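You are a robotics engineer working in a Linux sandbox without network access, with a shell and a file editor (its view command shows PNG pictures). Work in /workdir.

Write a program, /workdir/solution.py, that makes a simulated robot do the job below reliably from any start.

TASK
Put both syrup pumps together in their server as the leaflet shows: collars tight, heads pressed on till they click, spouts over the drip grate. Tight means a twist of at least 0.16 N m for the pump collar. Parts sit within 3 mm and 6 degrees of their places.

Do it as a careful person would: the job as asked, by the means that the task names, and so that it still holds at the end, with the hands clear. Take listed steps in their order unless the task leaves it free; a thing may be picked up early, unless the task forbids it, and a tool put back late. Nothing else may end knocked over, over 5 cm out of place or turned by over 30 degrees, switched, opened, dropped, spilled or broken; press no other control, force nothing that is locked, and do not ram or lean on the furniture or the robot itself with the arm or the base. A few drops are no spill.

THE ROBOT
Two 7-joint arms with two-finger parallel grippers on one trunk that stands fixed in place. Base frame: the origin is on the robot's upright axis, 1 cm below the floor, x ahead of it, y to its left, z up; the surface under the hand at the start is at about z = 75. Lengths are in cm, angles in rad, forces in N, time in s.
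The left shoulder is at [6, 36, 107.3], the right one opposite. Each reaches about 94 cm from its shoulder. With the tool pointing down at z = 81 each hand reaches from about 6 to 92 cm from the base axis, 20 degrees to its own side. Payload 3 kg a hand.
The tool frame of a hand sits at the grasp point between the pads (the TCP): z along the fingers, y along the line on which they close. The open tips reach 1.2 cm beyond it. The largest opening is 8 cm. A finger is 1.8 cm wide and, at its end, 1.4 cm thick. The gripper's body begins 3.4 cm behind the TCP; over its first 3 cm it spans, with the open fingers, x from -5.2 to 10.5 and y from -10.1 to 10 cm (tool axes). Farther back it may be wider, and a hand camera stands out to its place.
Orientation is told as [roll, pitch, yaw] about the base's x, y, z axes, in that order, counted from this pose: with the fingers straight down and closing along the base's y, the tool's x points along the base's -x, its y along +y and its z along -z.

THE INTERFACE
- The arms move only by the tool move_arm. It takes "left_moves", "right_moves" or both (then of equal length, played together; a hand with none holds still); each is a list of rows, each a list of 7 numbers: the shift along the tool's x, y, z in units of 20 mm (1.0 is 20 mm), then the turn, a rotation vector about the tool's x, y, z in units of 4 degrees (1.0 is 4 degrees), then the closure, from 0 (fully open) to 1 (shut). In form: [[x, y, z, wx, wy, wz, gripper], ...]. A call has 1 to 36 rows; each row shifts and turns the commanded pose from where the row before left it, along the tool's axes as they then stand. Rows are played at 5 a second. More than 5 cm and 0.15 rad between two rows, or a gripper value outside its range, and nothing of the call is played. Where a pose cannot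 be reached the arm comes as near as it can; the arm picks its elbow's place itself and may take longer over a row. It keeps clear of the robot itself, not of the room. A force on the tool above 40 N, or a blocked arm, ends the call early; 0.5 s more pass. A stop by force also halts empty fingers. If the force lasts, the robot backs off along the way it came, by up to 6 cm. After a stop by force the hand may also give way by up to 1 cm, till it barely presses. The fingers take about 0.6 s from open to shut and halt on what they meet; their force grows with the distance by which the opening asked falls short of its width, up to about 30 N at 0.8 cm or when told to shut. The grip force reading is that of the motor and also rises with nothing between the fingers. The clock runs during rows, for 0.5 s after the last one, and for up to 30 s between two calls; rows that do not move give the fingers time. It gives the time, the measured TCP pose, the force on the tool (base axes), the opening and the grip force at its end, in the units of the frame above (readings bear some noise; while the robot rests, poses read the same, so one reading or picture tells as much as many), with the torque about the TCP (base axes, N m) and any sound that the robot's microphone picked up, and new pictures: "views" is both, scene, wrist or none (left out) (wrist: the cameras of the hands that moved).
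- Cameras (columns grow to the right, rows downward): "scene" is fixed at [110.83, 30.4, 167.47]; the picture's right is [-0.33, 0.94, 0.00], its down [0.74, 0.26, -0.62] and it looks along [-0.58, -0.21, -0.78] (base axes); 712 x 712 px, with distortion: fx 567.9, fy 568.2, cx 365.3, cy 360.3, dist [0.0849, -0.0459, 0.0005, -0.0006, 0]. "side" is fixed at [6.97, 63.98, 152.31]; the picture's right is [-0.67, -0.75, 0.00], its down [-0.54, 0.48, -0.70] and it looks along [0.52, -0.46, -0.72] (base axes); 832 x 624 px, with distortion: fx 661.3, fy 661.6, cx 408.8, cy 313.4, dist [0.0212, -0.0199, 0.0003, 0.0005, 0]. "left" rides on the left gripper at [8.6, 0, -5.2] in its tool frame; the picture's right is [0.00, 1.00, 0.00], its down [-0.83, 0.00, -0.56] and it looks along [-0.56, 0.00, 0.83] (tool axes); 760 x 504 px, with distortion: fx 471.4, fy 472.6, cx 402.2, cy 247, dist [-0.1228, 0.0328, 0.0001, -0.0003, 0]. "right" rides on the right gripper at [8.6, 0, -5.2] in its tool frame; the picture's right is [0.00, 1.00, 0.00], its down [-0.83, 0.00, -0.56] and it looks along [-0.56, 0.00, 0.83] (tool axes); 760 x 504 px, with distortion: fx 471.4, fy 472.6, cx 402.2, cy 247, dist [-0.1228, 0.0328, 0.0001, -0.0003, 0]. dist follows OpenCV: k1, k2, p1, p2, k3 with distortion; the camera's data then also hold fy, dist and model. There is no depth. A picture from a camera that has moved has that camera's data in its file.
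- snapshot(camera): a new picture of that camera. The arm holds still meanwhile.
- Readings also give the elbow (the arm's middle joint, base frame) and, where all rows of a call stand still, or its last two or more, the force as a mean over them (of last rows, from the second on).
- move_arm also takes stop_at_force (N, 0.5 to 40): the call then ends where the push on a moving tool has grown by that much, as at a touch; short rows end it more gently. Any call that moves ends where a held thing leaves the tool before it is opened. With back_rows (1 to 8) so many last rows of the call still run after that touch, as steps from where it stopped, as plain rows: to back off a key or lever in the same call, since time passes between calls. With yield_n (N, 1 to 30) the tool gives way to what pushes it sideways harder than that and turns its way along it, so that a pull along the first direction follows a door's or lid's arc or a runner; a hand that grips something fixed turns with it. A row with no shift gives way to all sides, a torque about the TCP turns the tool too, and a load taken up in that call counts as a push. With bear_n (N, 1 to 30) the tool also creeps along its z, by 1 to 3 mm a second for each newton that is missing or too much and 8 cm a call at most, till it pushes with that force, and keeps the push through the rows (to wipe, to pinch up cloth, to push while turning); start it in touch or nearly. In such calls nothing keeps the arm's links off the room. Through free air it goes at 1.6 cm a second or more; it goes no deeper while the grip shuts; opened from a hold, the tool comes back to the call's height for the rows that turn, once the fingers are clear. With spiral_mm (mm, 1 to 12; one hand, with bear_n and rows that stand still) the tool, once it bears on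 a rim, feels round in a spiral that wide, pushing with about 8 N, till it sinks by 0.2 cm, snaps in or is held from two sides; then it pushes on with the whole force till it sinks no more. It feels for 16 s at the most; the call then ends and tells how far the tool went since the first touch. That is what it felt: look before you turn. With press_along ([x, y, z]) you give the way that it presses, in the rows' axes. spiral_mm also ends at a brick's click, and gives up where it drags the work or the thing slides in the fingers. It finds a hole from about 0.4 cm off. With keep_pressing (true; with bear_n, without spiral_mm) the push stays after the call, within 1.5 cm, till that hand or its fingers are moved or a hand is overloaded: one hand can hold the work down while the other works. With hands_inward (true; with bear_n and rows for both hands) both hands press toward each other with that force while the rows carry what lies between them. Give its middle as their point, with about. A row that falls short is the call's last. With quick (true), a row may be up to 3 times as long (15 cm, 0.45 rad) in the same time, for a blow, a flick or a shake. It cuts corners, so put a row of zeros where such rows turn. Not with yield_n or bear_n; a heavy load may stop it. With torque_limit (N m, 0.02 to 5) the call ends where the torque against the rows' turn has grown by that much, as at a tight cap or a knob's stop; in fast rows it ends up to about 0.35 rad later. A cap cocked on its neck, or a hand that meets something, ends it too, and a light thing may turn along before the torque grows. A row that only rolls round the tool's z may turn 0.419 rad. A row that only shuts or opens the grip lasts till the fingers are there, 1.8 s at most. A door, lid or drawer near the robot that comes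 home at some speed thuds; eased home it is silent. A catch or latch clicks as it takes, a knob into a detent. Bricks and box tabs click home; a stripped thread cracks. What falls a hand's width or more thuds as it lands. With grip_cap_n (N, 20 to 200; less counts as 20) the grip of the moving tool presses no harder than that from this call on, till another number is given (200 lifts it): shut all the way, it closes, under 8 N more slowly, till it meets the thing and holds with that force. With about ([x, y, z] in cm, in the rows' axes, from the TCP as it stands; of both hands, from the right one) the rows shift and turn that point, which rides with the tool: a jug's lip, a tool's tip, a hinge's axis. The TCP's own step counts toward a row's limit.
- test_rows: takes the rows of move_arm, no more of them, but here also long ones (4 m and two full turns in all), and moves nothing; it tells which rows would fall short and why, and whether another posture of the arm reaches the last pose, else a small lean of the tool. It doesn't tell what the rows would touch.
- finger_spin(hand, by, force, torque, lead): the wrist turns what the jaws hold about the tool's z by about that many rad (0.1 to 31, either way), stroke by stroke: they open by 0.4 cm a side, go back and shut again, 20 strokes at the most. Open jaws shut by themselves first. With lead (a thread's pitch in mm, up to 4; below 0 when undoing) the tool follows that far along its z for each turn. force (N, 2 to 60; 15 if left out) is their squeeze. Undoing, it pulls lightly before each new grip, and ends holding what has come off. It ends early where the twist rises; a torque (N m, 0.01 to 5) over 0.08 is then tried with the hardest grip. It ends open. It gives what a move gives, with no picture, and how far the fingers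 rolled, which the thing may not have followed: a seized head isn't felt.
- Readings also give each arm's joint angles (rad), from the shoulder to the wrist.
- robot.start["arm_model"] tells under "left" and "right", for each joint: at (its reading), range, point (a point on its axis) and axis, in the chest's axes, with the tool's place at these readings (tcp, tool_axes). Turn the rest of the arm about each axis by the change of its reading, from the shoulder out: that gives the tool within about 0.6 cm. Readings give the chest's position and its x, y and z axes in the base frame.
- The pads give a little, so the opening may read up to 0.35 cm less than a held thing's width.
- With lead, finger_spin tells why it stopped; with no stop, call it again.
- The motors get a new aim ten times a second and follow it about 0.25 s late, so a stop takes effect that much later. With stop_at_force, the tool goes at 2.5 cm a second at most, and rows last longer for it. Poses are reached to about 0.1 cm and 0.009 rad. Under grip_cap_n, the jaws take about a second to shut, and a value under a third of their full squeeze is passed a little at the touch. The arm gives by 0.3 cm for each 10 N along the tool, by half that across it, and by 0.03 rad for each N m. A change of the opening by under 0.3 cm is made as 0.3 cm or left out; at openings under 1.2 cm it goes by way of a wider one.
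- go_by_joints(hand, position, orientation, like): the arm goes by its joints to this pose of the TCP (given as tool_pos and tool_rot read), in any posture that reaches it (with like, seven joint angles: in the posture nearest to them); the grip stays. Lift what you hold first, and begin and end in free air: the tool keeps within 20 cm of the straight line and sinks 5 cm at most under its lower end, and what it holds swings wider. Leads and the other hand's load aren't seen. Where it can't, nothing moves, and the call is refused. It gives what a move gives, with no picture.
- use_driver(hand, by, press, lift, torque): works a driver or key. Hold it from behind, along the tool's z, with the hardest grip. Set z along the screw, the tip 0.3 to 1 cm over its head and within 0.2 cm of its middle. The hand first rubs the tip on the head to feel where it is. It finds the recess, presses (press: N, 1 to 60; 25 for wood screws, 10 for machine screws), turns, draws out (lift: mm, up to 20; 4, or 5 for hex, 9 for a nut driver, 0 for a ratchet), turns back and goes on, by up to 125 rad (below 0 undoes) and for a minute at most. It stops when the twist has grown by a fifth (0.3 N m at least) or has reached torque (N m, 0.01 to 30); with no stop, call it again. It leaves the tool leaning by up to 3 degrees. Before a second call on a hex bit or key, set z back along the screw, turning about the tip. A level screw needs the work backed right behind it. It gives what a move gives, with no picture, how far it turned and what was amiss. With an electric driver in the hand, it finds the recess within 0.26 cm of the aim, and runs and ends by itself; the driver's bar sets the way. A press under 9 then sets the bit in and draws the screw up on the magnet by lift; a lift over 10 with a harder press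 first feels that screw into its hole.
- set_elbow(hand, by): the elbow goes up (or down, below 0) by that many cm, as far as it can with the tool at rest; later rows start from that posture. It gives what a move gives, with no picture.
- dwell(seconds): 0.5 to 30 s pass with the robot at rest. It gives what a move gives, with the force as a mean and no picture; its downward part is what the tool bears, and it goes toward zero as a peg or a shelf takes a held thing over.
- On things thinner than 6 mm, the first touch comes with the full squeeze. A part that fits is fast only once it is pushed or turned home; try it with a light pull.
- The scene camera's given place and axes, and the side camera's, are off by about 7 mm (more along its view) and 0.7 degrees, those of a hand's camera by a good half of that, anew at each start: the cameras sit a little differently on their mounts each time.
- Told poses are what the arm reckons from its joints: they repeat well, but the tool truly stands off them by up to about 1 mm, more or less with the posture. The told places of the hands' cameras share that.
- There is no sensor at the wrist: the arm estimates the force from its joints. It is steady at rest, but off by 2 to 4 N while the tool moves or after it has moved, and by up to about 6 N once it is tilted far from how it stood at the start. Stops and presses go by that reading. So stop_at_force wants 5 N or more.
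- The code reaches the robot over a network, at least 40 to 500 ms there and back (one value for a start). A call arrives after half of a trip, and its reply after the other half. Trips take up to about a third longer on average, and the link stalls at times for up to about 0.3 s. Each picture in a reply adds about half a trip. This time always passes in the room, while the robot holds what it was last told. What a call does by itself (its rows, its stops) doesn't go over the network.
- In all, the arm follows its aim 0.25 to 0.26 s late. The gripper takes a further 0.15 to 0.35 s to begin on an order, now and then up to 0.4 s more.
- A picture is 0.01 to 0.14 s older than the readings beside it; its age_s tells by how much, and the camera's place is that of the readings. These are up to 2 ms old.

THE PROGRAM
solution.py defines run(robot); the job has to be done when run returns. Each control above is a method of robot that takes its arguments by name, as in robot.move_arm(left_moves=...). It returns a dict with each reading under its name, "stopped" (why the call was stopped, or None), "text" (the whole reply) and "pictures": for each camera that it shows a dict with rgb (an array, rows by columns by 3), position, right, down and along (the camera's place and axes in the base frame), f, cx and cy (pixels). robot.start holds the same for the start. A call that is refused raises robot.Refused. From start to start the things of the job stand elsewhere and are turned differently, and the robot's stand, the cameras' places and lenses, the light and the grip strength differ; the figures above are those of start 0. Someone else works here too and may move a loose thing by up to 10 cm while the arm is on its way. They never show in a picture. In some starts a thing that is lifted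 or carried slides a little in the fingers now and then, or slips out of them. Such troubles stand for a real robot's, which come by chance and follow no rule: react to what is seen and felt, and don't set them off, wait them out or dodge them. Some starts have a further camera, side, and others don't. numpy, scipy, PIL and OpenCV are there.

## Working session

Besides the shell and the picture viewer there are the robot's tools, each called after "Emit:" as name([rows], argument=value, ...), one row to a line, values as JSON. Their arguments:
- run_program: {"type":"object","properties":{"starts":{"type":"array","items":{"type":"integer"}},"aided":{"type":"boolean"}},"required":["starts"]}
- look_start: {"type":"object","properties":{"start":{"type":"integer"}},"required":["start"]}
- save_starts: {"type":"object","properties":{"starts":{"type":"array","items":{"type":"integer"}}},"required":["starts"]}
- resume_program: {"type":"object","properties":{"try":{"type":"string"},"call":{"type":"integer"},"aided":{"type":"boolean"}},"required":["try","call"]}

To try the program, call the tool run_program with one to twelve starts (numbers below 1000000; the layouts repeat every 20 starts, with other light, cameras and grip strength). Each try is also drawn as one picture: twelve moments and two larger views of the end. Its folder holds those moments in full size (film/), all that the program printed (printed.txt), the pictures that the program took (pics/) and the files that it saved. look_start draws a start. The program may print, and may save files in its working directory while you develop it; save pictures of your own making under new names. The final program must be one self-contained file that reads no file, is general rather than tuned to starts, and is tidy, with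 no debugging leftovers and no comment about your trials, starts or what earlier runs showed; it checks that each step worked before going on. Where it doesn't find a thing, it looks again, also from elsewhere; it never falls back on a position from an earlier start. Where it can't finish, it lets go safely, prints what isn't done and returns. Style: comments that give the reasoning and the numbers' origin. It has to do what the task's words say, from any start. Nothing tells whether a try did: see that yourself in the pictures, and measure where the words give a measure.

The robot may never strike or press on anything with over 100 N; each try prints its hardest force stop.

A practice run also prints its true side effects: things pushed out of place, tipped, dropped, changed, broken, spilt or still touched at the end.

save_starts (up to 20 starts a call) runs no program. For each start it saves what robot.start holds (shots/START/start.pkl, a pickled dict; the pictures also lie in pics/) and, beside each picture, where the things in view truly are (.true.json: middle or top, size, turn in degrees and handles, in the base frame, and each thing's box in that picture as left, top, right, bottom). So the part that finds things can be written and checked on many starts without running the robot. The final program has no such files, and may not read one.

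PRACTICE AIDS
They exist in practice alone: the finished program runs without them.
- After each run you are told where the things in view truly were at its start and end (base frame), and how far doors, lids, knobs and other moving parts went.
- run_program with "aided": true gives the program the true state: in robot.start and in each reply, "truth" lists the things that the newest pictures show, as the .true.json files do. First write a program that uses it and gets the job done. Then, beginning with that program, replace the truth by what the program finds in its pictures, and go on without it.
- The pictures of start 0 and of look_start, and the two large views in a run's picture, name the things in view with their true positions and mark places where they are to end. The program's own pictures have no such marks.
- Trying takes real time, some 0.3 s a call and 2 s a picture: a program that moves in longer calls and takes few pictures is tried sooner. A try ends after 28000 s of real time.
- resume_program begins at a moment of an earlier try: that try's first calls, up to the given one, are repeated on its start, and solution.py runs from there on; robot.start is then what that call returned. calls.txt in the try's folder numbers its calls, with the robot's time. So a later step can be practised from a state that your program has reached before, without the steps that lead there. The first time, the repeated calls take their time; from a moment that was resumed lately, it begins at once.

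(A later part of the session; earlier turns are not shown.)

```bash
cd /workdir && cat src/d_space.py src/e_arm.py src/f_bench.py
```

```text
# ---------------------------------------------------------------- free space

class HeightMap:
    """The tops of the known things. What lies above it can also be reached from straight above."""

    CELL = 0.2
    CORNER = np.array([-10.0, -100.0])
    CELLS = (700, 1000)

    def __init__(self, things, table, ceiling=None):
        self.table = table
        self.tops = np.full(self.CELLS, ceiling or -np.inf, np.float32)
        self.grown = {}
        for thing in things:
            outline = apply(thing.pose, lattice(*thing.bounds.T).reshape(-1, 3))
            (i0, j0), (i1, j1) = self.cell(outline.min(0)), self.cell(outline.max(0))
            cells = lattice(np.arange(i0, i1 + 1), np.arange(j0, j1 + 1)).reshape(-1, 2)
            sky = np.c_[self.CORNER + cells * self.CELL, np.full(len(cells), 200.0)]
            depth = cast([thing], sky, np.tile(-Z, (len(cells), 1)))[0]
            self.tops[tuple(cells.T)] = np.maximum(self.tops[tuple(cells.T)], 200 - depth)

    def cell(self, points):
        index = np.rint((points[..., :2] - self.CORNER) / self.CELL).astype(int)
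        return tuple(np.clip(index[..., k], 0, self.CELLS[k] - 1) for k in (0, 1))

    def height(self, points, margin=0.0):
        """The highest top within `margin` of each point; -inf over the bare table."""
        if margin not in self.grown:
            size = 2 * round(margin / self.CELL) + 1
            disc = cv2.getStructuringElement(cv2.MORPH_ELLIPSE, (size, size))
            self.grown[margin] = cv2.dilate(self.tops, disc)
        return self.grown[margin][self.cell(points)]

    def lift_needed(self, clouds, margin):
        """How far each cloud of points has to rise to keep `margin` from every thing."""
        return (self.height(clouds, margin) + margin - clouds[..., 2]).max(-1)

    def is_clear(self, clouds, margin):
        return self.lift_needed(clouds, margin).max() <= 0

    def clearance(self, clouds, over_table):
        """The room that each cloud has, in steps up to 2.4 cm; -1 where it meets something."""
        room = np.full(len(clouds), -1.0)
        alive = np.flatnonzero(clouds[..., 2].min(-1) > self.table + over_table)
        for margin in (0.0, 0.2, 0.4, 0.8, 1.4, 2.4):
            alive = alive[self.lift_needed(clouds[alive], margin) <= 0]
            room[alive] = margin
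        return room


# ---------------------------------------------------------------------- arms

class Chain:
    """An arm's joints, from the robot's own arm model."""

    def __init__(self, start, hand):
        model = start["arm_model"][hand]
        chest = shift(*start["chest position"])
        chest[:3, :3] = np.transpose(start["chest axes"])
        self.at, self.range = np.array(model["at"]), np.array(model["range"])
        self.points = apply(chest, np.array(model["point"]))
        self.axes = unit(np.array(model["axis"]) @ chest[:3, :3].T)
        tool = shift(*model["tcp"])
        tool[:3, :3] = np.transpose(model["tool_axes"])
        self.tool = chest @ tool
        self.shoulder = self.points[0]
        # The two arms are mirror images: their joints count the other way round.
        self.sense = np.sign(self.axes[0, 2])
        self.barred = []  # postures that the robot would not take

    def forward(self, joints):
        """Tool poses, and each joint's point and axis, for a stack of postures."""
        frame = np.tile(np.eye(4), (len(joints), 1, 1))
        link, points, axes = frame.copy(), [], []
        for point, axis, angle in zip(self.points, self.axes, (joints - self.at).T):
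            points.append(frame[:, :3, :3] @ point + frame[:, :3, 3])
            axes.append(frame[:, :3, :3] @ axis)
            link[:, :3, :3] = Rotation.from_rotvec(np.outer(angle, axis)).as_matrix()
            link[:, :3, 3] = point - link[:, :3, :3] @ point
            frame = frame @ link
        return frame @ self.tool, np.stack(points, 1), np.stack(axes, 1)

    def polar(self, poses):
        """Radius and bearing from the shoulder, height, swing (2) and twist of each pose.

        The twist is counted on the branch that the last joint can take, so that a straight
        line in these figures never winds that joint through its stop.
        """
        offset = poses[:, :3, 3] - self.shoulder
        bearing = np.arctan2(offset[:, 1], offset[:, 0])
        along = poses[:, :3, 2]
        swing = unit(np.cross(-Z, along)) * np.arccos(np.clip(-along[:, 2:], -1, 1))
        heading = Rotation.from_rotvec(-swing).apply(-poses[:, :3, 0])
        centre = bearing - self.sense * self.range[6].mean()
        twist = centre + wrap(np.arctan2(heading[:, 1], heading[:, 0]) - centre)
        return np.c_[norm(offset[:, :2]), bearing, poses[:, 2, 3], swing[:, :2], twist]

    def from_polar(self, figures):
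        radius, bearing, height, swing_x, swing_y, twist = figures.T
        poses = np.tile(np.eye(4), (len(figures), 1, 1))
        poses[:, :3, :3] = (Rotation.from_rotvec(np.c_[swing_x, swing_y, 0 * twist])
                            * Rotation.from_rotvec(np.outer(twist, Z))).as_matrix()
        poses[:, :3, 3] = np.c_[self.shoulder[0] + radius * np.cos(bearing),
                                self.shoulder[1] + radius * np.sin(bearing), height]
        return poses @ FINGERS_DOWN

    def solve(self, poses):
        """Elbow-up postures for the poses, and the angle each keeps from its nearest limit."""
        goal = self.polar(poses)
        joints = np.tile([0, 0.1, 0, 2.0, 0, 1.04, 0], (len(poses), 1))
        joints[:, 0] = self.sense * goal[:, 1]
        joints[:, 6] = self.sense * (goal[:, 1] - goal[:, 5])
        begin = self.polar(self.forward(joints)[0])
        begin[:, 5] = goal[:, 5]
        for share in (0.2, 0.4, 0.6, 0.8, 1, 1, 1, 1):
            aim = self.from_polar(begin + share * (goal - begin))
            tool, points, axes = self.forward(joints)
            # Lengths are taken in units of 30 cm, so that they weigh like angles.
            error = np.c_[(aim - tool)[:, :3, 3] / 30, rotation_vector(aim @ inverse(tool))]
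            rates = np.concatenate([np.cross(axes, tool[:, None, :3, 3] - points) / 30, axes], 2)
            rates[:, 2] = 0  # the upper arm's roll stays at zero: the elbow points up
            normal = rates @ rates.transpose(0, 2, 1) + 1e-3 * np.eye(7)
            joints += np.linalg.solve(normal, rates @ error[..., None])[..., 0].clip(-0.6, 0.6)
        slack = np.minimum(joints - self.range[:, 0], self.range[:, 1] - joints).min(1)
        # The arm is straight at an elbow reading of 0.47, and the wrist at a reading of 0.
        slack = np.minimum(slack, np.minimum(joints[:, 3] - 0.55, joints[:, 5] - 0.05))
        # The robot keeps the wrist 29 cm from the other shoulder's joint (here 10 cm count as
        # 1 rad), and a hand 9 cm from the axis of its own shoulder and 15 cm from the other's.
        slack = np.minimum(slack, (norm(points[:, 5] - self.points[1] * (1, -1, 1)) - 29) / 10)
        hand = apply(poses, hand_skin(6))[..., :2]
        near = [norm(hand - self.shoulder[:2] * (1, mirror)).min(1) < room
                for mirror, room in ((1, 9), (-1, 15))]
        near += [abs(joints - barred).max(1) < 0.3 for barred in self.barred]
        slack = np.where(np.any(near, 0), np.minimum(slack, 0), slack)
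        return joints, np.where(norm(error) < 0.01, slack, -1.0)

    def forearm(self, joints):
        """Points on the underside of wrist joint and forearm, whose plate bulges to one side."""
        _, points, axes = self.forward(joints)
        wrist, back = points[:, 5], unit(points[:, 3] - points[:, 5])
        bulge = axes[:, 5] * self.sense * 7.0
        centres = np.stack([wrist, wrist + bulge, wrist + back * 9, wrist + back * 9 + bulge,
                            wrist + back * 18], 1)
        shell = Ball(np.eye(4), (6.5,) * 3, WHITE).skin(3.3)
        return (centres[:, :, None] + shell[shell[:, 2] <= 0]).reshape(len(joints), -1, 3)


@cache
def hand_skin(step):
    return np.vstack([skin(HAND[:-1], step), skin(HAND[-1:], 2 * step)])


@cache
def finger_skin(opening):
    return skin(fingers(opening), 0.45)


# The force reading is off by up to 4 N in motion, so a touch has to be firmer than that.
TOUCH = 7


class Arm:
    """One arm: its readings, the pose it was last told, its camera and what it holds."""

    def __init__(self, robot, hand, readings):
        self.robot, self.hand, self.readings = robot, hand, readings
        self.side = 1 if hand == "left" else -1
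        self.chain = Chain(readings, hand)
        self.camera = Camera(self.picture(), self.pose)
        self.aim = self.pose
        self.opening = min(self.gap, 8.0)
        self.load = None  # the held part, with its pose in the tool's frame
        self.heard = ""

    def reading(self, name):
        return np.array(self.readings[f"{self.hand}_{name}"], float)

    @property
    def pose(self):
        spin = Rotation.from_euler("xyz", self.reading("tool_rot")).as_rotvec()
        return shift(*self.reading("tool_pos")) @ turn(spin) @ FINGERS_DOWN

    @property
    def gap(self):
        return float(self.reading("finger_gap"))

    def twist_about(self, point):
        """The torque on the tool about the vertical through the point, in N m."""
        lever = (self.pose[:3, 3] - point) / 100
        return (self.reading("ft_torque") + np.cross(lever, self.reading("force")))[2]

    def picture(self):
        return self.robot.snapshot(camera=self.hand)["pictures"][self.hand]

    def view(self):
        # A picture is up to 0.14 s older than its pose, so the arm has to come to rest first.
        self.command(self.robot.dwell, self.aim, seconds=0.6)
        return View(self.picture(), self.camera, self.gap, self.load)

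    def spans(self, width):
        """The pads give, so the opening reads up to 0.35 cm less than a held part's width."""
        return -0.45 < self.gap - width < 0.3

    @property
    def has_lost_load(self):
        return self.load and not self.spans(width_of(self.load.kind, self.load.pose))

    def command(self, control, aim, **arguments):
        """Makes one call that should end at the aim; returns why it didn't, or None."""
        try:
            reply = control(**arguments)
        except self.robot.Refused as refusal:
            return f"the robot refused ({refusal})"
        self.readings.update(reply)
        self.heard += str(reply.get("heard") or "")
        # Under its largest loads the arm gives by 1 cm and 0.03 rad.
        short = norm((aim - self.pose)[:3, 3]) > 1.2 or angle_between(aim, self.pose) > 0.04
        trouble = reply["stopped"] or ("the arm fell short" if short else None)
        self.aim = self.pose if trouble else aim
        if self.has_lost_load:
            raise Failed(f"the {self.load.kind} is no longer between the fingers")
        return trouble

    def play(self, poses, **options):
        """Runs through the poses; returns why the arm stopped early, or None."""
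        for first in range(0, len(poses), 36):
            chunk = poses[first:first + 36]
            steps = inverse(np.array([self.aim, *chunk[:-1]])) @ np.array(chunk)
            rows = np.c_[steps[:, :3, 3] / 2, np.degrees(rotation_vector(steps)) / 4,
                         np.full(len(steps), 1 - self.opening / 8)]
            options[f"{self.hand}_moves"] = rows.tolist()
            if trouble := self.command(self.robot.move_arm, chunk[-1], **options):
                return trouble
        return None

    def follow(self, poses):
        """Runs through poses in free air. A posture that the arm misses is not planned again."""
        if trouble := self.play(poses):
            self.chain.barred.append(self.chain.solve(poses[-1][None])[0][0])
            raise Stuck(trouble)

    def move(self, goal, step=3.0):
        self.aim = self.pose
        self.follow(straight(self.aim, goal, step))

    def feel(self, goal, step=0.2, force=TOUCH):
        """Goes toward the goal until it meets something; returns the way that is left.

        The stop acts 0.25 s late: at 0.2 cm a row that is 0.25 cm, or 8 N more. The force
        reading can jump by itself, so only a stop that comes again on the spot is a touch.
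        """
        onward, left = unit((goal - self.aim)[:3, 3]), np.inf
        while True:
            stopped = self.play(straight(self.aim, goal, step), stop_at_force=force)
            before, left = left, (goal - self.pose)[:3, 3] @ onward
            if stopped:  # the robot's own aim then stays on the line, however the tool has given way
                self.aim = shift(*-onward * left) @ goal
            if not stopped or left < 0.2 or left > before - 0.3:
                return left

    def bear_down(self, force, **options):
        """Presses straight down for 5 s, then eases off."""
        down = (-self.aim[2, :3]).tolist()
        self.play([self.aim] * 25, bear_n=force, press_along=down, **options)
        if self.reading("force")[2] > TOUCH:
            self.play([self.aim] * 5, bear_n=4, press_along=down)
        self.aim = self.pose

    def set_opening(self, opening, **options):
        self.opening = opening
        self.play([self.aim] * 2, **options)

    def let_go(self):
        self.load = None
        self.set_opening(min(self.gap + SPARE_OPENING, 8.0))

    def body(self, poses):
        """Coarse points on hand, fingers and load."""
        points = [hand_skin(1.8), skin(fingers(max(self.gap, self.opening)), 0.9)]
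        if self.load:
            points.append(apply(self.load.pose, skin(self.load.solids, 1.8)))
        return apply(poses, np.vstack(points))

    def plan_swing(self, goal, space):
        """The lowest clear way by the joints from above here to above the goal:
        the lift at the start and the postures at both ends."""
        lifts = np.arange(0.0, 40, 2)
        ends = []
        for pose, least in ((self.aim, -0.1), (goal, 0)):
            poses = np.array([raised(pose, lift) for lift in lifts])
            joints, slack = self.chain.solve(poses)
            usable = (slack > least) & (space.lift_needed(self.body(poses), 2.4) <= 0)
            ends.append(list(zip(lifts[usable], joints[usable])))
        for (lift, first), (_, last) in sorted(itertools.product(*ends),
                                               key=lambda pair: pair[0][0] + pair[1][0]):
            joints = np.linspace(first, last, 3 + int(abs(last - first).max() / 0.05))
            if (space.is_clear(self.body(self.chain.forward(joints)[0]), 2.0)
                    and space.is_clear(self.chain.forearm(joints), 0.4)):
                return lift, first, last
        raise Failed("the arm finds no clear way")

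    def swing(self, first, last):
        """From one posture to the next. Near the other arm go_by_joints refuses ways that rows
        can still take."""
        count = 2 + int(abs(last - first).max() / 0.03)
        poses = self.chain.forward(np.linspace(first, last, count))[0]
        angles = Rotation.from_matrix((poses[-1] @ FINGERS_DOWN)[:3, :3]).as_euler("xyz")
        if self.command(self.robot.go_by_joints, poses[-1], hand=self.hand, like=last.tolist(),
                        position=poses[-1, :3, 3].tolist(), orientation=angles.tolist()):
            nearest = norm((poses - self.aim).reshape(count, -1)).argmin()
            self.follow(straight(self.aim, poses[nearest], 3) + [*poses[nearest:]])

    def travel(self, goal, space):
        """Straight up, across and straight down. The way across goes by the joints, because
        over long rows the elbow drifts into postures that run into the joints' limits."""
        lift, first, last = self.plan_swing(goal, space)
        if lift:
            self.move(raised(self.aim, lift))
        # Steps of 1 rad at most keep the tool within the 20 cm that go_by_joints allows.
        postures = np.linspace(first, last, 2 + int(abs(last - first)[:4].max()))
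        for pair in itertools.pairwise(postures):
            self.swing(*pair)
        if norm((goal - self.aim)[:3, 3]) > 0.5:
            self.move(goal)


# ------------------------------------------------------- getting about, looking

def looking(target, distance, yaw, lean, sight=Z):
    """The tool's pose that has the target this far from its camera, along this line of sight."""
    camera = tool_pose((0, 0, 0), yaw, lean) @ CAMERA
    return tool_pose(target - apply(camera, unit(sight) * distance)[0], yaw, lean)


def lean_of(poses):
    return np.arccos(np.clip(-poses[..., 2, 2], -1, 1))


# Camera place, yaw and lean for the left hand; the right hand mirrors them. Together they
# show every spot within reach from at least three sides.
SURVEY = (((58, 60, 116), -1.57, 0), ((56, 38, 122), -1.57, 0.6), ((56, 10, 122), -1.57, 0.6),
          ((30, 8, 118), -1.2, 0.45), ((28, 32, 118), -0.25, 0.15), ((55, 26, 118), 0, 0),
          ((48, 2, 116), 1.3, 0))
YAWS = np.arange(24) * np.pi / 12
# The share of its edges that a thing has to show to count as seen; the bare table gives 0.1.
SEEN = 0.26


class Bench:
    """The robot at its table: moves one arm at a time and keeps the scene up to date."""

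    def __init__(self, robot):
        readings = dict(robot.start)
        self.arms = [Arm(robot, hand, readings) for hand in ("left", "right")]
        self.scene = Scene()
        self.parked = set()
        self.doubted = set()  # things that were not seen where the scene has them
        self.cleared = set()  # and those that were then found just there
        self.slid = np.zeros(3)  # how far the robot has pushed the server in all

    def space(self, *ignored, ceiling=None):
        """The height map of all things but the ignored ones."""
        things = self.scene.without(*ignored, *self.scene.all("floor"))
        return HeightMap(things, self.scene.table, ceiling)

    @property
    def ceiling(self):
        """The height that the hands travel over: that of the tallest part, since any of them
        may have been moved, and a lost one may stand on the server. Until the large things are
        found it is that of the leaflet."""
        if "leaflet" in self.scene.missing() or not self.scene.all("server"):
            return self.scene.table + 27
        tops = [apply(thing.pose, thing.bounds)[:, 2].max()
                for thing in self.scene.all("server", *PARTS)]
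        return max(tops + [self.scene.table + SERVER_TOP + part.bounds[1, 2]
                           for part in self.doubted if part.kind in PARTS])

    def cross(self, arm, goal):
        try:
            arm.travel(goal, self.space(ceiling=self.ceiling))
        except Stuck:  # it may still get away lower down, over just what stands there
            arm.travel(goal, self.space())

    def park(self, arm):
        if arm not in self.parked:
            self.cross(arm, tool_pose((22, 72 * arm.side, 112), 0.4 * arm.side))
            self.parked.add(arm)

    def travel(self, arm, goal):
        for other in self.arms:
            if other is not arm:
                self.park(other)
        self.parked.discard(arm)
        self.cross(arm, goal)

    def rate(self, arm, poses, opening, space, hanging=FINGER_TIP):
        """How much room joints, hand and fingers have in each pose, from 0 to 3; -inf where the
        hand, with something `hanging` that far below it, can't come down to it from above."""
        above = poses.copy()
        above[:, 2, 3] = np.maximum(poses[:, 2, 3], self.ceiling + hanging + 5)
        joints, slack = arm.chain.solve(poses)
        for higher in (above, (poses + above) / 2):  # up there no last corrections need room
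            slack = np.minimum(slack, arm.chain.solve(higher)[1] + 0.05)
        openings, index = np.unique(opening * np.ones(len(poses)), return_inverse=True)
        jaws = np.array([finger_skin(gap) for gap in openings])
        scores, reached = np.full(len(poses), -np.inf), np.flatnonzero(slack > 0.06)
        for first in range(0, len(reached), 50):  # few at a time, to spare memory
            some = reached[first:first + 50]
            hand = np.minimum(space.clearance(apply(poses[some], hand_skin(0.9)), 0.6),
                              space.clearance(arm.chain.forearm(joints[some]), 0.6))
            tips = space.clearance(apply(poses[some], jaws[index[some]]), 0.1)
            room = np.minimum([slack[some] / 0.4, hand / 1.4, tips / 0.8], 1).sum(0)
            scores[some] = np.where((hand >= 0.4) & (tips >= 0), room, -np.inf)
        return scores

    def look(self, arm):
        """Takes a picture and makes sure that nothing in it has left its place."""
        view = arm.view()
        self.doubt(*set(self.scene.vanished(view)) - self.cleared)
        return view

    def doubt(self, *things):
        if things:
            self.doubted |= {self.scene.server if thing.fitted else thing for thing in things}
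            raise Failed(f"the {things[0].kind} is not seen where it was")

    def face(self, arms, thing, distance, used_eyes=()):
        """Brings a camera to where it sees the thing freely and from a new side; returns the arm."""
        target = thing.middle
        # A held part hides the picture's middle, but not its upper left.
        sight = np.array([-0.55, -0.2, 1]) if any(arm.load for arm in arms) else Z
        poses = np.array([looking(target, distance + extra, yaw, lean, sight) for extra in (0, 8)
                          for lean in (0, 0.3, 0.6, -0.3) for yaw in YAWS])
        eyes = (poses @ CAMERA)[:, :3, 3]
        points = apply(thing.pose, Search.template(Thing(thing.kind, UPRIGHT))[0][:20])
        sights = (points - eyes[:, None]).reshape(-1, 3)
        depth = cast(self.scene.without(*self.scene.with_contents(thing)),
                     np.repeat(eyes, len(points), 0), unit(sights))[0]
        merit = (4 * (depth > norm(sights)).reshape(len(eyes), -1).mean(1)
                 - 0.5 * lean_of(poses) - 0.02 * norm(eyes - target))
        for eye in used_eyes:
            merit += 3 * np.minimum(norm(unit(eyes - target) - unit(eye - target)), 0.75)
        space, options = self.space(ceiling=self.ceiling), []
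        for arm in arms:
            joints, slack = arm.chain.solve(poses)
            usable = (slack > 0.1) & (space.lift_needed(arm.body(poses), 2.4) <= 0)
            usable &= space.lift_needed(arm.chain.forearm(joints), 2.4) <= 0
            if arm.load:  # should it slip, it is to land on the table
                usable &= self.scene.inside_border(poses[:, :3, 3]) > 3
            way = abs(joints - arm.reading("joint angles")).max(1)
            scores = merit + 3 * np.minimum(slack, 0.3) - 0.2 * way
            options += [(scores[k], arm, poses[k]) for k in np.flatnonzero(usable)]
        if not options:
            raise Failed(f"no camera can be brought to the {thing.kind}")
        _, arm, pose = max(options, key=lambda option: option[0])
        self.travel(arm, pose)
        return arm

    def look_around(self, arms, thing, distance, count):
        views = []
        for _ in range(count):
            arms = [self.face(arms, thing, distance, [view.eye for view in views])]
            views.append(arms[0].view())
        return views

    def survey(self, offset=0):
        """Pictures of the whole table, from places moved by the offset."""
        views = []
        for arm in self.arms:
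            for eye, yaw, lean in SURVEY:
                eye = (eye + offset * np.array([1, -1, -0.5])) * (1, arm.side, 1)
                self.travel(arm, looking(eye, 0, (yaw + offset / 20) * arm.side, lean))
                views.append(arm.view())
        return views

    def find_everything(self):
        views = self.survey()
        self.scene.calibrate(views)
        for offset in (4, -4):
            if set(self.scene.missing()) & {"server", *PARTS}:
                self.scene.find_missing(self.survey(offset))
        for kind in set(self.scene.missing()) & {"server", *PARTS}:
            raise Lost(f"a {kind} is nowhere to be seen")
```

```bash
cd /workdir && cat src/h_job.py dev/x9.py dev/debug.py lg.sh
```

```text
# -------------------------------------------------------------------- the job

TRAY = (0, RECESS_Y)
# The grate lies in its seat, or else up on the tray's rim, 0.7 cm higher: all round, with one
# side or with one end.
GRATE_RESTS = ([UPRIGHT, shift(z=0.7)]
               + [shift(0, 0.35 * side, 0.35) @ turn(X * 0.125 * side) for side in (-1, 1)]
               + [shift(x, 0, 0.35) @ turn(Y * -0.035 * np.sign(x)) for x in np.arange(-7.5, 8)])
# Push fits take up to 25 N.
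FIRM = 29
# With the hand straight over a collar the stem would meet the palm. At this lean, and with the
# pump's axis through this point of the fingertips, it passes 0.5 cm in front of the palm.
COLLAR_LEAN, COLLAR_GRIP = 0.7, (-0.5, 0, FINGER_TIP)
# The collar's thread, and a height at which the pads cover it from its first turn to its last.
PITCH, COLLAR_GRIP_HEIGHT = 0.3, 12.4
STROKE_STEP = np.pi / 24  # a row may turn by 0.15 rad at the most
# The 0.16 N m that the task asks for, and 0.15 N m for the scatter of the torque reading.
TIGHT = 0.31


def lengthwise_push(x):
    """End points, way and height of the push on a grate that lies this far along from its seat.
    The way slopes as the grate does, and so begins above the drying board's pegs."""
    end = X * np.sign(x)
    return [9.65 * end, 9.65 * end - Y / 2], -(abs(x) + 1.8) * (end + 0.07 * Z), TRAY_RIM + 0.3


class Job(Handling):
    """The steps of the leaflet. Each can be begun again after a failure."""

    def fitted(self, place, *kinds):
        return [part for part in self.scene.all(*kinds or PARTS) if part.fitted == place]

    def frame(self, place):
        """The frame on the table under a place in the server. A barrel has 1.5 mm of play in its
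        well, so once it is in, it gives the pump's axis."""
        frame = self.scene.server.pose @ shift(*place)
        for barrel in self.fitted(place, "barrel"):
            frame[:2, 3] = barrel.position[:2]
        return frame

    def targets(self, kind, place):
        """The poses in which the part may be let go."""
        pose = raised(self.frame(place), PARTS[kind].release)
        if kind != "grate":
            return spun(pose, kind)
        # No finger fits between grate and server, so the grate is laid in with one end still
        # out over the tray's rim, sloping by the rim's 0.7 cm over the 13 cm that are inside.
        # That has to be an end from which a hand can then push it home.
        ends = [end for end in (-1, 1)
                if self.best_path(self.sweeps(*lengthwise_push(7.2 * end)), *self.loose())]
        return np.vstack([spun(pose @ shift(7.2 * end) @ turn(Y * -0.054 * end), kind)
                          for end in ends or (-1, 1)])

    def measure_server(self, views, place):
        # One picture from close by shows too little of the server to tell its turn.
        freedom = ON_THE_TABLE if len(views) > 1 else SIDEWAYS
        if self.scene.refine(self.scene.server, views, freedom) < SEEN:
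            self.doubt(self.scene.server)
        for barrel in self.fitted(place, "barrel"):
            self.scene.fit([barrel], views, 0.4, freedom)
            for part in self.fitted(place):
                part.pose[:2, 3] = barrel.position[:2]

    def line_up(self, arm, place, targets):
        """Brings the held part over its place; returns the tool's pose for letting it go.

        Part and place are measured in the same picture, so the camera's errors drop out.
        """
        kind = arm.load.kind
        height = PARTS[kind].hover - PARTS[kind].release
        in_frame = inverse(self.frame(place)) @ self.carry(arm, targets, height + 1.5)
        for _ in range(4):
            view = self.look(arm)
            if kind != "grate":  # which hides the tray
                self.measure_server([view], place)
            self.measure_load(arm, view)
            target = self.frame(place) @ in_frame
            off = inverse(raised(target, height)) @ view.tool @ arm.load.pose
            goal = target @ inverse(arm.load.pose)
            arm.move(raised(goal, height), 0.5)
            if norm(off[:3, 3]) < 0.3 and norm(rotation_vector(off)) < 0.04:
                return goal
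        raise Failed(f"the {kind} can't be lined up")

    def insert(self, kind, place):
        """Fetches a part, lowers it into its place and lets go."""
        for arm in self.arms:
            arm.heard = ""
        targets = self.targets(kind, place)
        arm = self.fetch(kind, targets)
        goal = self.line_up(arm, place, targets)
        if kind == "barrel":  # only its last centimetre is a close fit
            arm.feel(raised(goal, 1.5), 0.5)
        arm.feel(goal)
        # Plunger and head are push fits. What a push doesn't bring down stands on a rim.
        force = FIRM if kind in ("plunger", "head") else 10
        for options in ({}, {"spiral_mm": 4}) if kind not in ("grate", "ball") else ():
            if arm.pose[2, 3] - goal[2, 3] > 0.4:
                arm.bear_down(force, **options)
        if arm.pose[2, 3] - goal[2, 3] > PARTS[kind].short:
            raise Failed(f"the {kind} did not go in")
        seats = spun(raised(self.frame(place), PARTS[kind].seat), kind)
        pose = arm.pose @ arm.load.pose
        if kind != "grate":
            pose = seats[angle_between(pose, seats).argmin()]
        self.scene.things.append(Thing(kind, pose, fitted=place))
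        arm.let_go()

    def approach(self, part, paths, height=5):
        """Brings shut fingers to this height over the start of the best of the paths."""
        plan = self.with_room(partial(self.best_path, np.array(paths), part))
        if not plan:
            raise Failed(f"no hand has room at the {part.kind}")
        arm, path = plan
        self.travel(arm, raised(path[0], height))
        arm.set_opening(0)
        return arm, path

    def press(self, part):
        """Presses on the part's top with shut fingers; returns how high it is over its seat."""
        top = self.frame(part.fitted)[:3, 3] + Z * (PARTS[part.kind].seat + part.bounds[1, 2])
        arm, (pose,) = self.approach(part, [[tool_pose(top + Z * tip_depth(lean), yaw, lean)]
                                                 for lean in (0, 0.6, -0.6) for yaw in YAWS])
        self.measure_server([self.look(arm)], part.fitted)
        pose[:2, 3] = self.frame(part.fitted)[:2, 3]
        arm.move(raised(pose, 4))
        if arm.feel(raised(pose, -1)) > 0.2:
            arm.bear_down(FIRM)
        return arm.pose[2, 3] - pose[2, 3]

    def miss(self, part):
        part.fitted = None
        self.doubt(part)

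    def inspect(self, part, distance, freedom):
        """Measures a fitted part from two sides; returns its pose in the frame of its seat."""
        views = self.look_around(self.arms, part, distance, 2)
        self.measure_server(views, part.fitted)
        if self.scene.fit([part], views, 1.0, freedom, self.scene.server.pose[:3, :3]) < SEEN:
            self.miss(part)
        return inverse(raised(self.frame(part.fitted), PARTS[part.kind].seat)) @ part.pose

    def sweeps(self, points, way, height):
        """The paths that move the fingertips, at this height, along the way up to one of the
        points. All is in the tray's frame."""
        ends = np.vstack([pushing(point + Z * height, way, GRATE_TOP + 0.3 - height)
                          for point in points])
        steps = [shift(*way * left) for left in spaced(-1, 0, 2 / norm(way))]
        return self.frame(TRAY) @ steps @ ends[:, None]

    def sweep(self, grate, points, way, height):
        arm, path = self.approach(grate, self.sweeps(points, way, height))
        self.look(arm)
        if arm.feel(raised(path[0], GRATE_TOP + 0.9 - height), 0.5) > 0.5 or arm.feel(path[0]) > 1:
            raise Failed("the hand met something on its way to the grate")
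        arm.feel(path[-1], force=10)
        arm.move(shift(*self.frame(TRAY)[:3, :3] @ (Z - unit(way)) / 2) @ arm.pose)

    def locate_grate(self, grate):
        """Returns whether it lies in its seat. A free fit can't tell its many parallel edges
        apart, so each way in which it can rest is tried on the pictures."""
        views = self.look_around(self.arms, grate, 28, 2)
        self.measure_server(views, TRAY)
        fits = []
        for rest in GRATE_RESTS:
            grate.pose = raised(self.frame(TRAY), RECESS_FLOOR) @ rest
            fits.append((self.scene.fit([grate], views, 0.4), rest is UPRIGHT, grate.pose))
        print("   rests", np.array([fit[0] for fit in fits]))
        support, seated, grate.pose = max(fits, key=lambda fit: fit[0])
        if support < SEEN:
            self.miss(grate)
        return seated

    def finish_grate(self, grate):
        """Pushes the grate off the tray's rim until it drops into its seat. Each push ends 0.35 cm
        past the seat, which the play in the tray and the give of the fingers take up."""
        for _ in range(4):
            x = (inverse(self.frame(TRAY)) @ grate.pose)[0, 3]
            if abs(x) > 0.25:
                self.sweep(grate, *lengthwise_push(x))
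            else:
                # No finger fits behind it, so it is drawn forward by its top, then pushed back.
                along = np.outer((0, -3, 3, -6, 6), X)
                self.sweep(grate, along - 2 * Y, -1.5 * Y, GRATE_TOP - 0.2)
                self.sweep(grate, along - 2.45 * Y, 2.5 * Y, TRAY_RIM + 0.3)
            grate.pose = raised(self.frame(TRAY), RECESS_FLOOR)
            if self.locate_grate(grate):
                return
        raise Failed("the grate does not lie flat in its tray")

    def finish_barrel(self, barrel):
        if abs(self.inspect(barrel, 28, (0.3, 0.3, 0.3, 0, 0, 0.05))[2, 3]) > 0.35:
            raise Failed("the barrel does not sit in its well")

    def look_into_bore(self, part):
        """Seen from straight above, the bore ends in a black hole in a black seat. The ball has to
        cover the hole and the spring the seat, and both are about as light as the bore's wall."""
        frame = self.frame(part.fitted)
        eye = frame[:3, 3] + Z * (NECK_TOP + 20)
        arm, _ = self.approach(part, [[looking(eye, 0, yaw, lean)]
                                      for lean in (0.3, 0.6, 0.85) for yaw in YAWS], 0)
        view = self.look(arm)
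        self.measure_server([view], part.fitted)
        radii = np.array([0.2 if part.kind == "ball" else 1.15, 1.5])
        rings = apply(self.frame(part.fitted), radii[:, None, None] * circle(24) + Z * BORE_BOTTOM)
        covered, wall = view.colours(view.pixels(rings))[..., 0].mean(1)
        print("   bore", part.kind, round(covered - wall, 2), view.colours(view.pixels(apply(self.frame(part.fitted), np.array([.2,1.05,1.15,1.25,1.5])[:, None, None] * circle(24) + Z * BORE_BOTTOM)))[..., 0].mean(1))
        if covered < wall - 0.7:
            self.miss(part)

    def finish_plunger(self, part):
        """Only a pump with all its parts in order ends at the right height."""
        height = self.press(part)
        if abs(height) > 0.45:
            raise Failed(f"the {part.kind} ends {height:+.1f} cm from its seat")

    def finish_head(self, head):
        if "snap" not in "".join(arm.heard for arm in self.arms):
            self.finish_plunger(head)
        # At 2.5 degrees the middle of the spout is 2 of the 3 mm allowed out of place.
        if abs(heading(self.inspect(head, 28, (0.3, 0.3, 0.3, 0, 0, 0.1)))) > np.radians(2.5):
            self.turn_spout(head)
            raise Failed("the spout was not over the grate")

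    def turn_spout(self, head):
        seats, pump = self.targets("head", head.fitted), self.fitted(head.fitted)
        if plan := self.plan([head], seats, *pump):
            _, arm, grip = plan
            self.travel(arm, raised(grip, 5))
            arm.set_opening(PARTS["head"].width + SPARE_OPENING)
            if arm.feel(grip, 0.5) < 0.5:
                arm.set_opening(0, grip_cap_n=200)
                arm.play(straight(arm.aim, seats[0] @ inverse(head.pose) @ grip, 0.2, 0.03))
                head.pose = seats[0]
                arm.let_go()

    def collar_pose(self, place, yaw, sunk=0.0):
        point = self.frame(place)[:3, 3] + Z * (COLLAR_GRIP_HEIGHT - sunk)
        return tool_pose(point, yaw, COLLAR_LEAN) @ inverse(shift(*COLLAR_GRIP))

    def plan_stroke(self, place, opening, *ignored):
        """The arm, and its longest clockwise run of yaws round the pump, or None."""
        space, runs = self.space(*self.fitted(place), *ignored), []
        poses = np.array([self.collar_pose(place, yaw) for yaw in np.arange(48) * STROKE_STEP])
        for arm in self.arms:
            scores = self.rate(arm, poses, opening, space)
            by_twist = sorted(zip(arm.chain.polar(poses)[:, 5], scores), reverse=True)
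            for least in (2.6, 2.0, 0):
                for free, run in itertools.groupby(by_twist, lambda entry: entry[1] >= least):
                    yaws = np.array(list(run))[:, 0]
                    if free and len(yaws) > 3:
                        runs.append((min(len(yaws) - 1, 16) * (1 + least / 3), arm, yaws))
        if not runs:
            return None
        _, arm, yaws = max(runs, key=lambda run: run[0] - (run[1] in self.parked))
        spare = max(len(yaws) - 17, 0) // 2
        return arm, yaws[spare:len(yaws) - spare]

    def reach_round_collar(self, arm, place, yaw):
        self.travel(arm, raised(self.collar_pose(place, yaw), 8))
        arm.set_opening(PARTS["collar"].width + SPARE_OPENING)
        self.measure_server([self.look(arm)], place)
        arm.move(raised(self.collar_pose(place, yaw), 7))
        if arm.feel(self.collar_pose(place, yaw), 0.5) > 0.5:
            raise Failed("the hand met something on its way to the collar")

    def turn_collar(self, arm, place, yaws):
        """One stroke and the way back. Returns the twist at its end, as the torque that goes when
        the fingers open; the reading itself is off by up to 0.4 N m."""
        arm.move(self.collar_pose(place, yaws[0]))
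        arm.set_opening(0, grip_cap_n=24)
        if not arm.spans(PARTS["collar"].width):
            raise Failed("the fingers did not close on the collar")
        if trouble := arm.play([self.collar_pose(place, yaw, (yaws[0] - yaw) / (2 * np.pi) * PITCH)
                                for yaw in yaws[1:]]):
            raise Failed(trouble)
        axis = self.frame(place)[:3, 3]
        held = arm.twist_about(axis)
        arm.let_go()
        twist = held - arm.twist_about(axis)
        if trouble := arm.play([self.collar_pose(place, yaw) for yaw in yaws[::-1]]):
            raise Failed(trouble)
        return twist

    def finish_collar(self, collar):
        """Screws the collar down stroke by stroke. A light grip is a clutch that spares the
        thread: the pads slip at 0.7 N m at the most."""
        place, opening = collar.fitted, PARTS["collar"].width + SPARE_OPENING
        to_go = self.inspect(collar, 22, UP_AND_DOWN)[2, 3] / PITCH * 2 * np.pi
        plan = self.with_room(partial(self.plan_stroke, place, opening))
        if not plan:
            raise Failed("no hand has room to turn the collar")
        arm, yaws = plan
        posture, twists = np.full(7, np.inf), []
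        # The twist at which the pads slip varies round the collar, so the last, short strokes
        # differ in length. Two of them have to be firm.
        for short in itertools.cycle(range(3, 7)):
            if sum(twist > TIGHT for twist in twists[-5:]) >= 2:
                break
            if to_go < -4 * np.pi:
                raise Failed("the collar does not come tight")
            if abs(arm.reading("joint angles") - posture).max() > 0.4:  # the elbow drifts
                self.reach_round_collar(arm, place, yaws[0])
                posture = arm.reading("joint angles")
            stroke = yaws[:1 + max(int(to_go / STROKE_STEP), short)]
            twists.append(self.turn_collar(arm, place, stroke))
            to_go -= stroke[0] - stroke[-1]
        print("   strokes", len(yaws), round(to_go / 6.28, 2), np.array(twists))
        if abs(self.inspect(collar, 22, UP_AND_DOWN)[2, 3]) > 0.2:
            raise Failed("the collar is not down on its seat")

    def complete(self, kind, place):
        """Fits one part and checks it, beginning again where something goes wrong."""
        finish = {"grate": self.finish_grate, "barrel": self.finish_barrel,
                  "ball": self.look_into_bore, "spring": self.look_into_bore,
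                  "plunger": self.finish_plunger, "collar": self.finish_collar,
                  "head": self.finish_head}[kind]
        for attempt in range(14):
            try:
                if attempt:
                    self.recover()
                if not self.fitted(place, kind):
                    self.insert(kind, place)
                return finish(*self.fitted(place, kind))
            except Lost:
                raise
            except Failed as failure:
                print(f"{kind}: {failure}")
        raise Failed(f"the {kind} could not be fitted")

    def stand_clear(self, arm):
        if arm.load and not arm.has_lost_load:
            self.put_down(arm)
        arm.let_go()
        self.park(arm)


def run(robot):
    job = Job(robot)
    steps = [("grate", TRAY)] + [(kind, well) for kind in list(PARTS)[1:] for well in WELLS]
    try:
        job.find_everything()
        while steps:
            job.complete(*steps[0])
            steps.pop(0)
        job.complete("head", WELLS[0])  # looks at it again, since the hand has worked beside it
        print("Both pumps are put together.")
    except Failed as failure:
        left = ", ".join(kind for kind, _ in steps) or "the last check of the heads"
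        print(f"Stopped: {failure}. Not done: {left}.")
    for arm in sorted(job.arms, key=lambda arm: not arm.load):
        try:
            job.stand_clear(arm)
        except Failed as failure:
            print(f"The {arm.hand} hand is not clear: {failure}.")
# practice only: lets each part fall once, to exercise the recovery
DROP=dict(n=0,done=[],broken=set(),rng=None)
TIMES=globals().get('TIMES') or dict(head=2)
def _tr(kind): 
    T=DBG['job'].scene.table; return [(np.array(t['centre'])-Z*T,t['tilt']) for t in DBG['truth'] if _kind(t)==kind]
@wrap_(Job,'line_up')
def _(old,self,arm,place,targets):
    if DROP.pop('open',0): log('RECOVERED',arm.load.kind)
    if DROP['n']<=0:
        if place in DROP['broken']: self.put_down(arm); DROP['done'].append(self.scene.things[-1]); raise StopIteration
        return old(self,arm,place,targets)
    DROP['n']-=1; rng=DROP['rng']; kind=arm.load.kind; way=(self.frame(place)-arm.pose)[:3,3]*(1,1,0)
    if rng.random()<.72:
        h=rng.uniform(3,9); arm.move(raised(arm.pose,h)); step=np.r_[rng.normal(0,.25,2),1.]; how=f'lift {h:.0f}'
        g=arm.aim@turn(np.r_[rng.normal(0,.1,2),0])
        if self.space().is_clear(arm.body(np.array([g,shift(*4*step)@g])),.4): arm.move(g)
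        else: step=Z
    else:
        f=rng.uniform(.2,1); g=shift(*unit(way)*max(norm(way)*f-7,0))@arm.pose; g=raised(g,self.space(ceiling=self.ceiling).lift_needed(arm.body(g[None]),2.4)[0]+.5); self.travel(arm,g); step=unit(way)*2; how=f'carry {f:.1f}'
    load,arm.load=arm.load,None; arm.opening=min(arm.gap+1.5,8); a=arm.aim
    try: arm.play([shift(*step*k)@a for k in range(1,5)]); arm.set_opening(0)
    finally: arm.load=load
    log('DROP',kind,how,arm.pose[:3,3],arm.gap); DROP['open']=1; raise Failed('dropped for practice')
@wrap_(Handling,'loose')
def _(old,self,*k): return [p for p in old(self,*k) if not(k and p in DROP['done'])]
@wrap_(Job,'finish_collar')
def _(old,self,c): pass
@wrap_(Job,'complete')
def _(old,self,kind,place):
    if DROP['rng'] is None: DROP['rng']=np.random.default_rng(int(self.scene.table*1e5)%99991)
    if self.fitted(place,kind) or not self.loose(kind): return
    DROP['n']=TIMES.get(kind,1)
    try: old(self,kind,place)
    except StopIteration: pass
    except Failed as f:
        if str(f)=='until': raise
        print('GAVE UP',kind,f); DROP.pop('open',0)
        if kind in('barrel','spring','plunger','ball'): DROP['broken'].add(place)
        gone=[t for t in self.doubted if t.kind in PARTS]; self.scene.things=self.scene.without(*gone); self.doubted-=set(gone)
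        for a in self.arms:
            if a.load and not a.has_lost_load: self.put_down(a)
_print2=_print
def _print(*a):
    if 'GAVE' in str(a) or 'Stopped' in str(a): _print2(*a)


# ---- debugging wrappers (never part of the final file)
import pickle,time,traceback
np.set_printoptions(precision=2,suppress=True,linewidth=200)
DBG=dict(truth=[],n=0,calls=0,job=None)
def _kind(t): return {'syrup server':'server','drip grate':'grate','valve ball':'ball','drying board':'board','wrapped waffle':'waffle','applesauce cup':'cup'}.get(t['name'],t['name'].replace('pump ',''))
def _true(th):
    c=[t for t in DBG['truth'] if _kind(t)==th.kind]
    if not c: return None,None
    m=th.middle if th.kind!='ball' else th.position+Z*.8
    t=min(c,key=lambda t:norm(m-t['centre'])); return m-t['centre'],t
def _e(th,axes=np.eye(3)):
    e,t=_true(th)
    if t is None: return '-'
    per=RESTS[th.kind][0][1]; a=np.degrees(wrap(heading(th.pose)-np.radians(t['yaw']),per)) if per else 0
    return f"{e@axes} a{a:.1f} t{t['tilt']}/{np.degrees(np.arccos(min(1,th.pose[2,2]))):.0f}"
def log(*a): open('log.txt','a').write(f"[{DBG['calls']} p{DBG['n']-1}] "+' '.join(map(str,a))+'\n')
_print=print
def print(*a):
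    log('!',*a)
    if not str(a[0]).startswith('   '): _print(f"[{DBG['calls']} p{DBG['n']-1}]",*a)
def wrap_(cls,name):
    def deco(f):
        old=getattr(cls,name); setattr(cls,name,lambda self,*a,**k:f(old,self,*a,**k))
    return deco
@wrap_(Arm,'picture')
def _(old,self):
    r=self.robot.snapshot(camera=self.hand); DBG['truth']=r.get('truth') or []; p=r['pictures'][self.hand]; j=DBG['job']; DBG['calls']+=1
    if j:
        q=dict(p); q['rgb']=cv2.imencode('.png',p['rgb'])[1]; sc=j.scene
        pickle.dump(dict(pic=q,truth=DBG['truth'],hand=self.hand,tool=self.pose,gap=self.gap,load=self.load and (self.load.kind,self.load.pose),cam=(self.camera.mount,self.camera.error,self.camera.table_colour),table=sc.table,corner=sc.corner,things=[(t.kind,t.pose,None,t.fitted) for t in sc.things],extra=getattr(sc,'extra',None)),open(f"p{DBG['n']:03d}.pkl",'wb'))
    DBG['n']+=1
    return p
@wrap_(Arm,'command')
def _(old,self,control,aim,**k):
    DBG['calls']+=1; h0=self.heard; t='EXC'
    try:
        t=old(self,control,aim,**k); return t
    finally:
        o={a:b for a,b in k.items() if a in('stop_at_force','bear_n','torque_limit','grip_cap_n')}
        if t or o or self.heard!=h0: log('  .',self.hand[0],'J' if 'like' in k else '',*[f'{a[:4]}{b}' for a,b in o.items()],'z',round(self.pose[2,3]-DBG['job'].scene.table,2),'off',(self.pose-aim)[:3,3],'F',self.reading('force'),'gap',self.gap,self.heard[len(h0):],(t or '')[:150] if 'was asked' not in (t or '') and 'amount asked' not in (t or '') or DBG.get('full') else 'STOP'+t[14:17]+'/'+str(len(k[self.hand+'_moves'])),self.reading('joint angles') if t and 'short' in t else '')
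@wrap_(Handling,'pick')
def _(old,self,part,arm,pose):
    log('pick',part.kind,arm.hand,part.position,'lean',lean_of(pose).round(1),'lies'*int(part.lies)); old(self,part,arm,pose); log('picked',part.kind,_e(part,arm.pose[:3,:3]),arm.reading('grip_force'))
@wrap_(Handling,'measure_load')
def _(old,self,arm,view):
    A=view.tool[:3,:3]; e0=_e(view.in_hand[-1],A); u=old(self,arm,view); log('load',arm.load.kind,u and round(u,2),e0,'->',_e(view.in_hand[-1],A)); return u
@wrap_(Job,'measure_server')
def _(old,self,views,place):
    old(self,views,place); A=views[-1].tool[:3,:3]; log('server',_e(self.scene.server,A),*[_e(b,A) for b in self.fitted(place,'barrel')],round(self.scene.support([self.scene.server],views),2))
@wrap_(Job,'inspect')
def _(old,self,part,*a):
    r=old(self,part,*a); e,t=_true(part); log('inspect',part.kind,r[:3,3],rotation_vector(r),_e(part,self.scene.server.pose[:3,:3]),t and np.array(t['foot_top_z'])-self.scene.table); return r
@wrap_(Job,'press')
def _(old,self,part,*a):
    r=old(self,part,*a); log('press',part.kind,round(r,2)); return r
@wrap_(Job,'finish_grate')
def _(old,self,part):
    try: old(self,part)
    finally: e,t=_true(part); log('grate',_e(part,self.scene.server.pose[:3,:3]),t and np.array(t['foot_top_z'])-self.scene.table)
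@wrap_(Handling,'put_down')
def _(old,self,arm,*a): log('put_down',arm.load.kind); old(self,arm,*a)
@wrap_(Job,'complete')
def _(old,self,kind,place):
    sc=self.scene; log('=====',kind,place,self.arms[0].readings['clock'])
    pickle.dump(dict(table=sc.table,corner=sc.corner,things=[(t.kind,t.pose,None,t.fitted) for t in sc.things],cams=[(a.camera.error,a.camera.table_colour,a.opening,a in self.parked) for a in self.arms],step=(kind,place)),open(f"state{DBG['calls']}.pkl",'wb'))
    if DBG.get('skip') and DBG['skip']!=(kind,place): return
    DBG['skip']=None
    if kind==UNTIL: raise Failed('until')
    old(self,kind,place)
@wrap_(Bench,'find_everything')
def _(old,self):
    DBG['job']=self
    if RESUME:
        r=pickle.loads(RESUME); sc=self.scene; sc.table,sc.corner,sc.doubt=r['table'],r['corner'],.04; sc.things=[Thing(*t) for t in r['things']]; DBG['skip']=r['step']
        for a,(e,c,o,p) in zip(self.arms,r['cams']):
            a.camera.error,a.camera.table_colour,a.opening=e,c,o
            if p: self.parked.add(a)
    else: old(self)
    log('table',self.scene.table)
@wrap_(Handling,'seek')
def _(old,self,thing):
    n=DBG['n']
    try: old(self,thing); log('found',thing.kind,f'p{n}',thing.middle-Z*self.scene.table,_e(thing))
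    except Lost: log('LOST',thing.kind,f'p{n}'); raise
@wrap_(Handling,'push')
def _(old,self,thing,arm,path): log('push',thing.kind,arm.hand,(path[-1]-path[0])[:3,3],lean_of(path[0]).round(1)); old(self,thing,arm,path)
#!/bin/bash
# lg.sh run start pattern
grep -h -E "${3:-.}" /workdir/runs/$1_start$2/log.txt | sed 's/  */ /g' | cut -c1-${4:-170}
```

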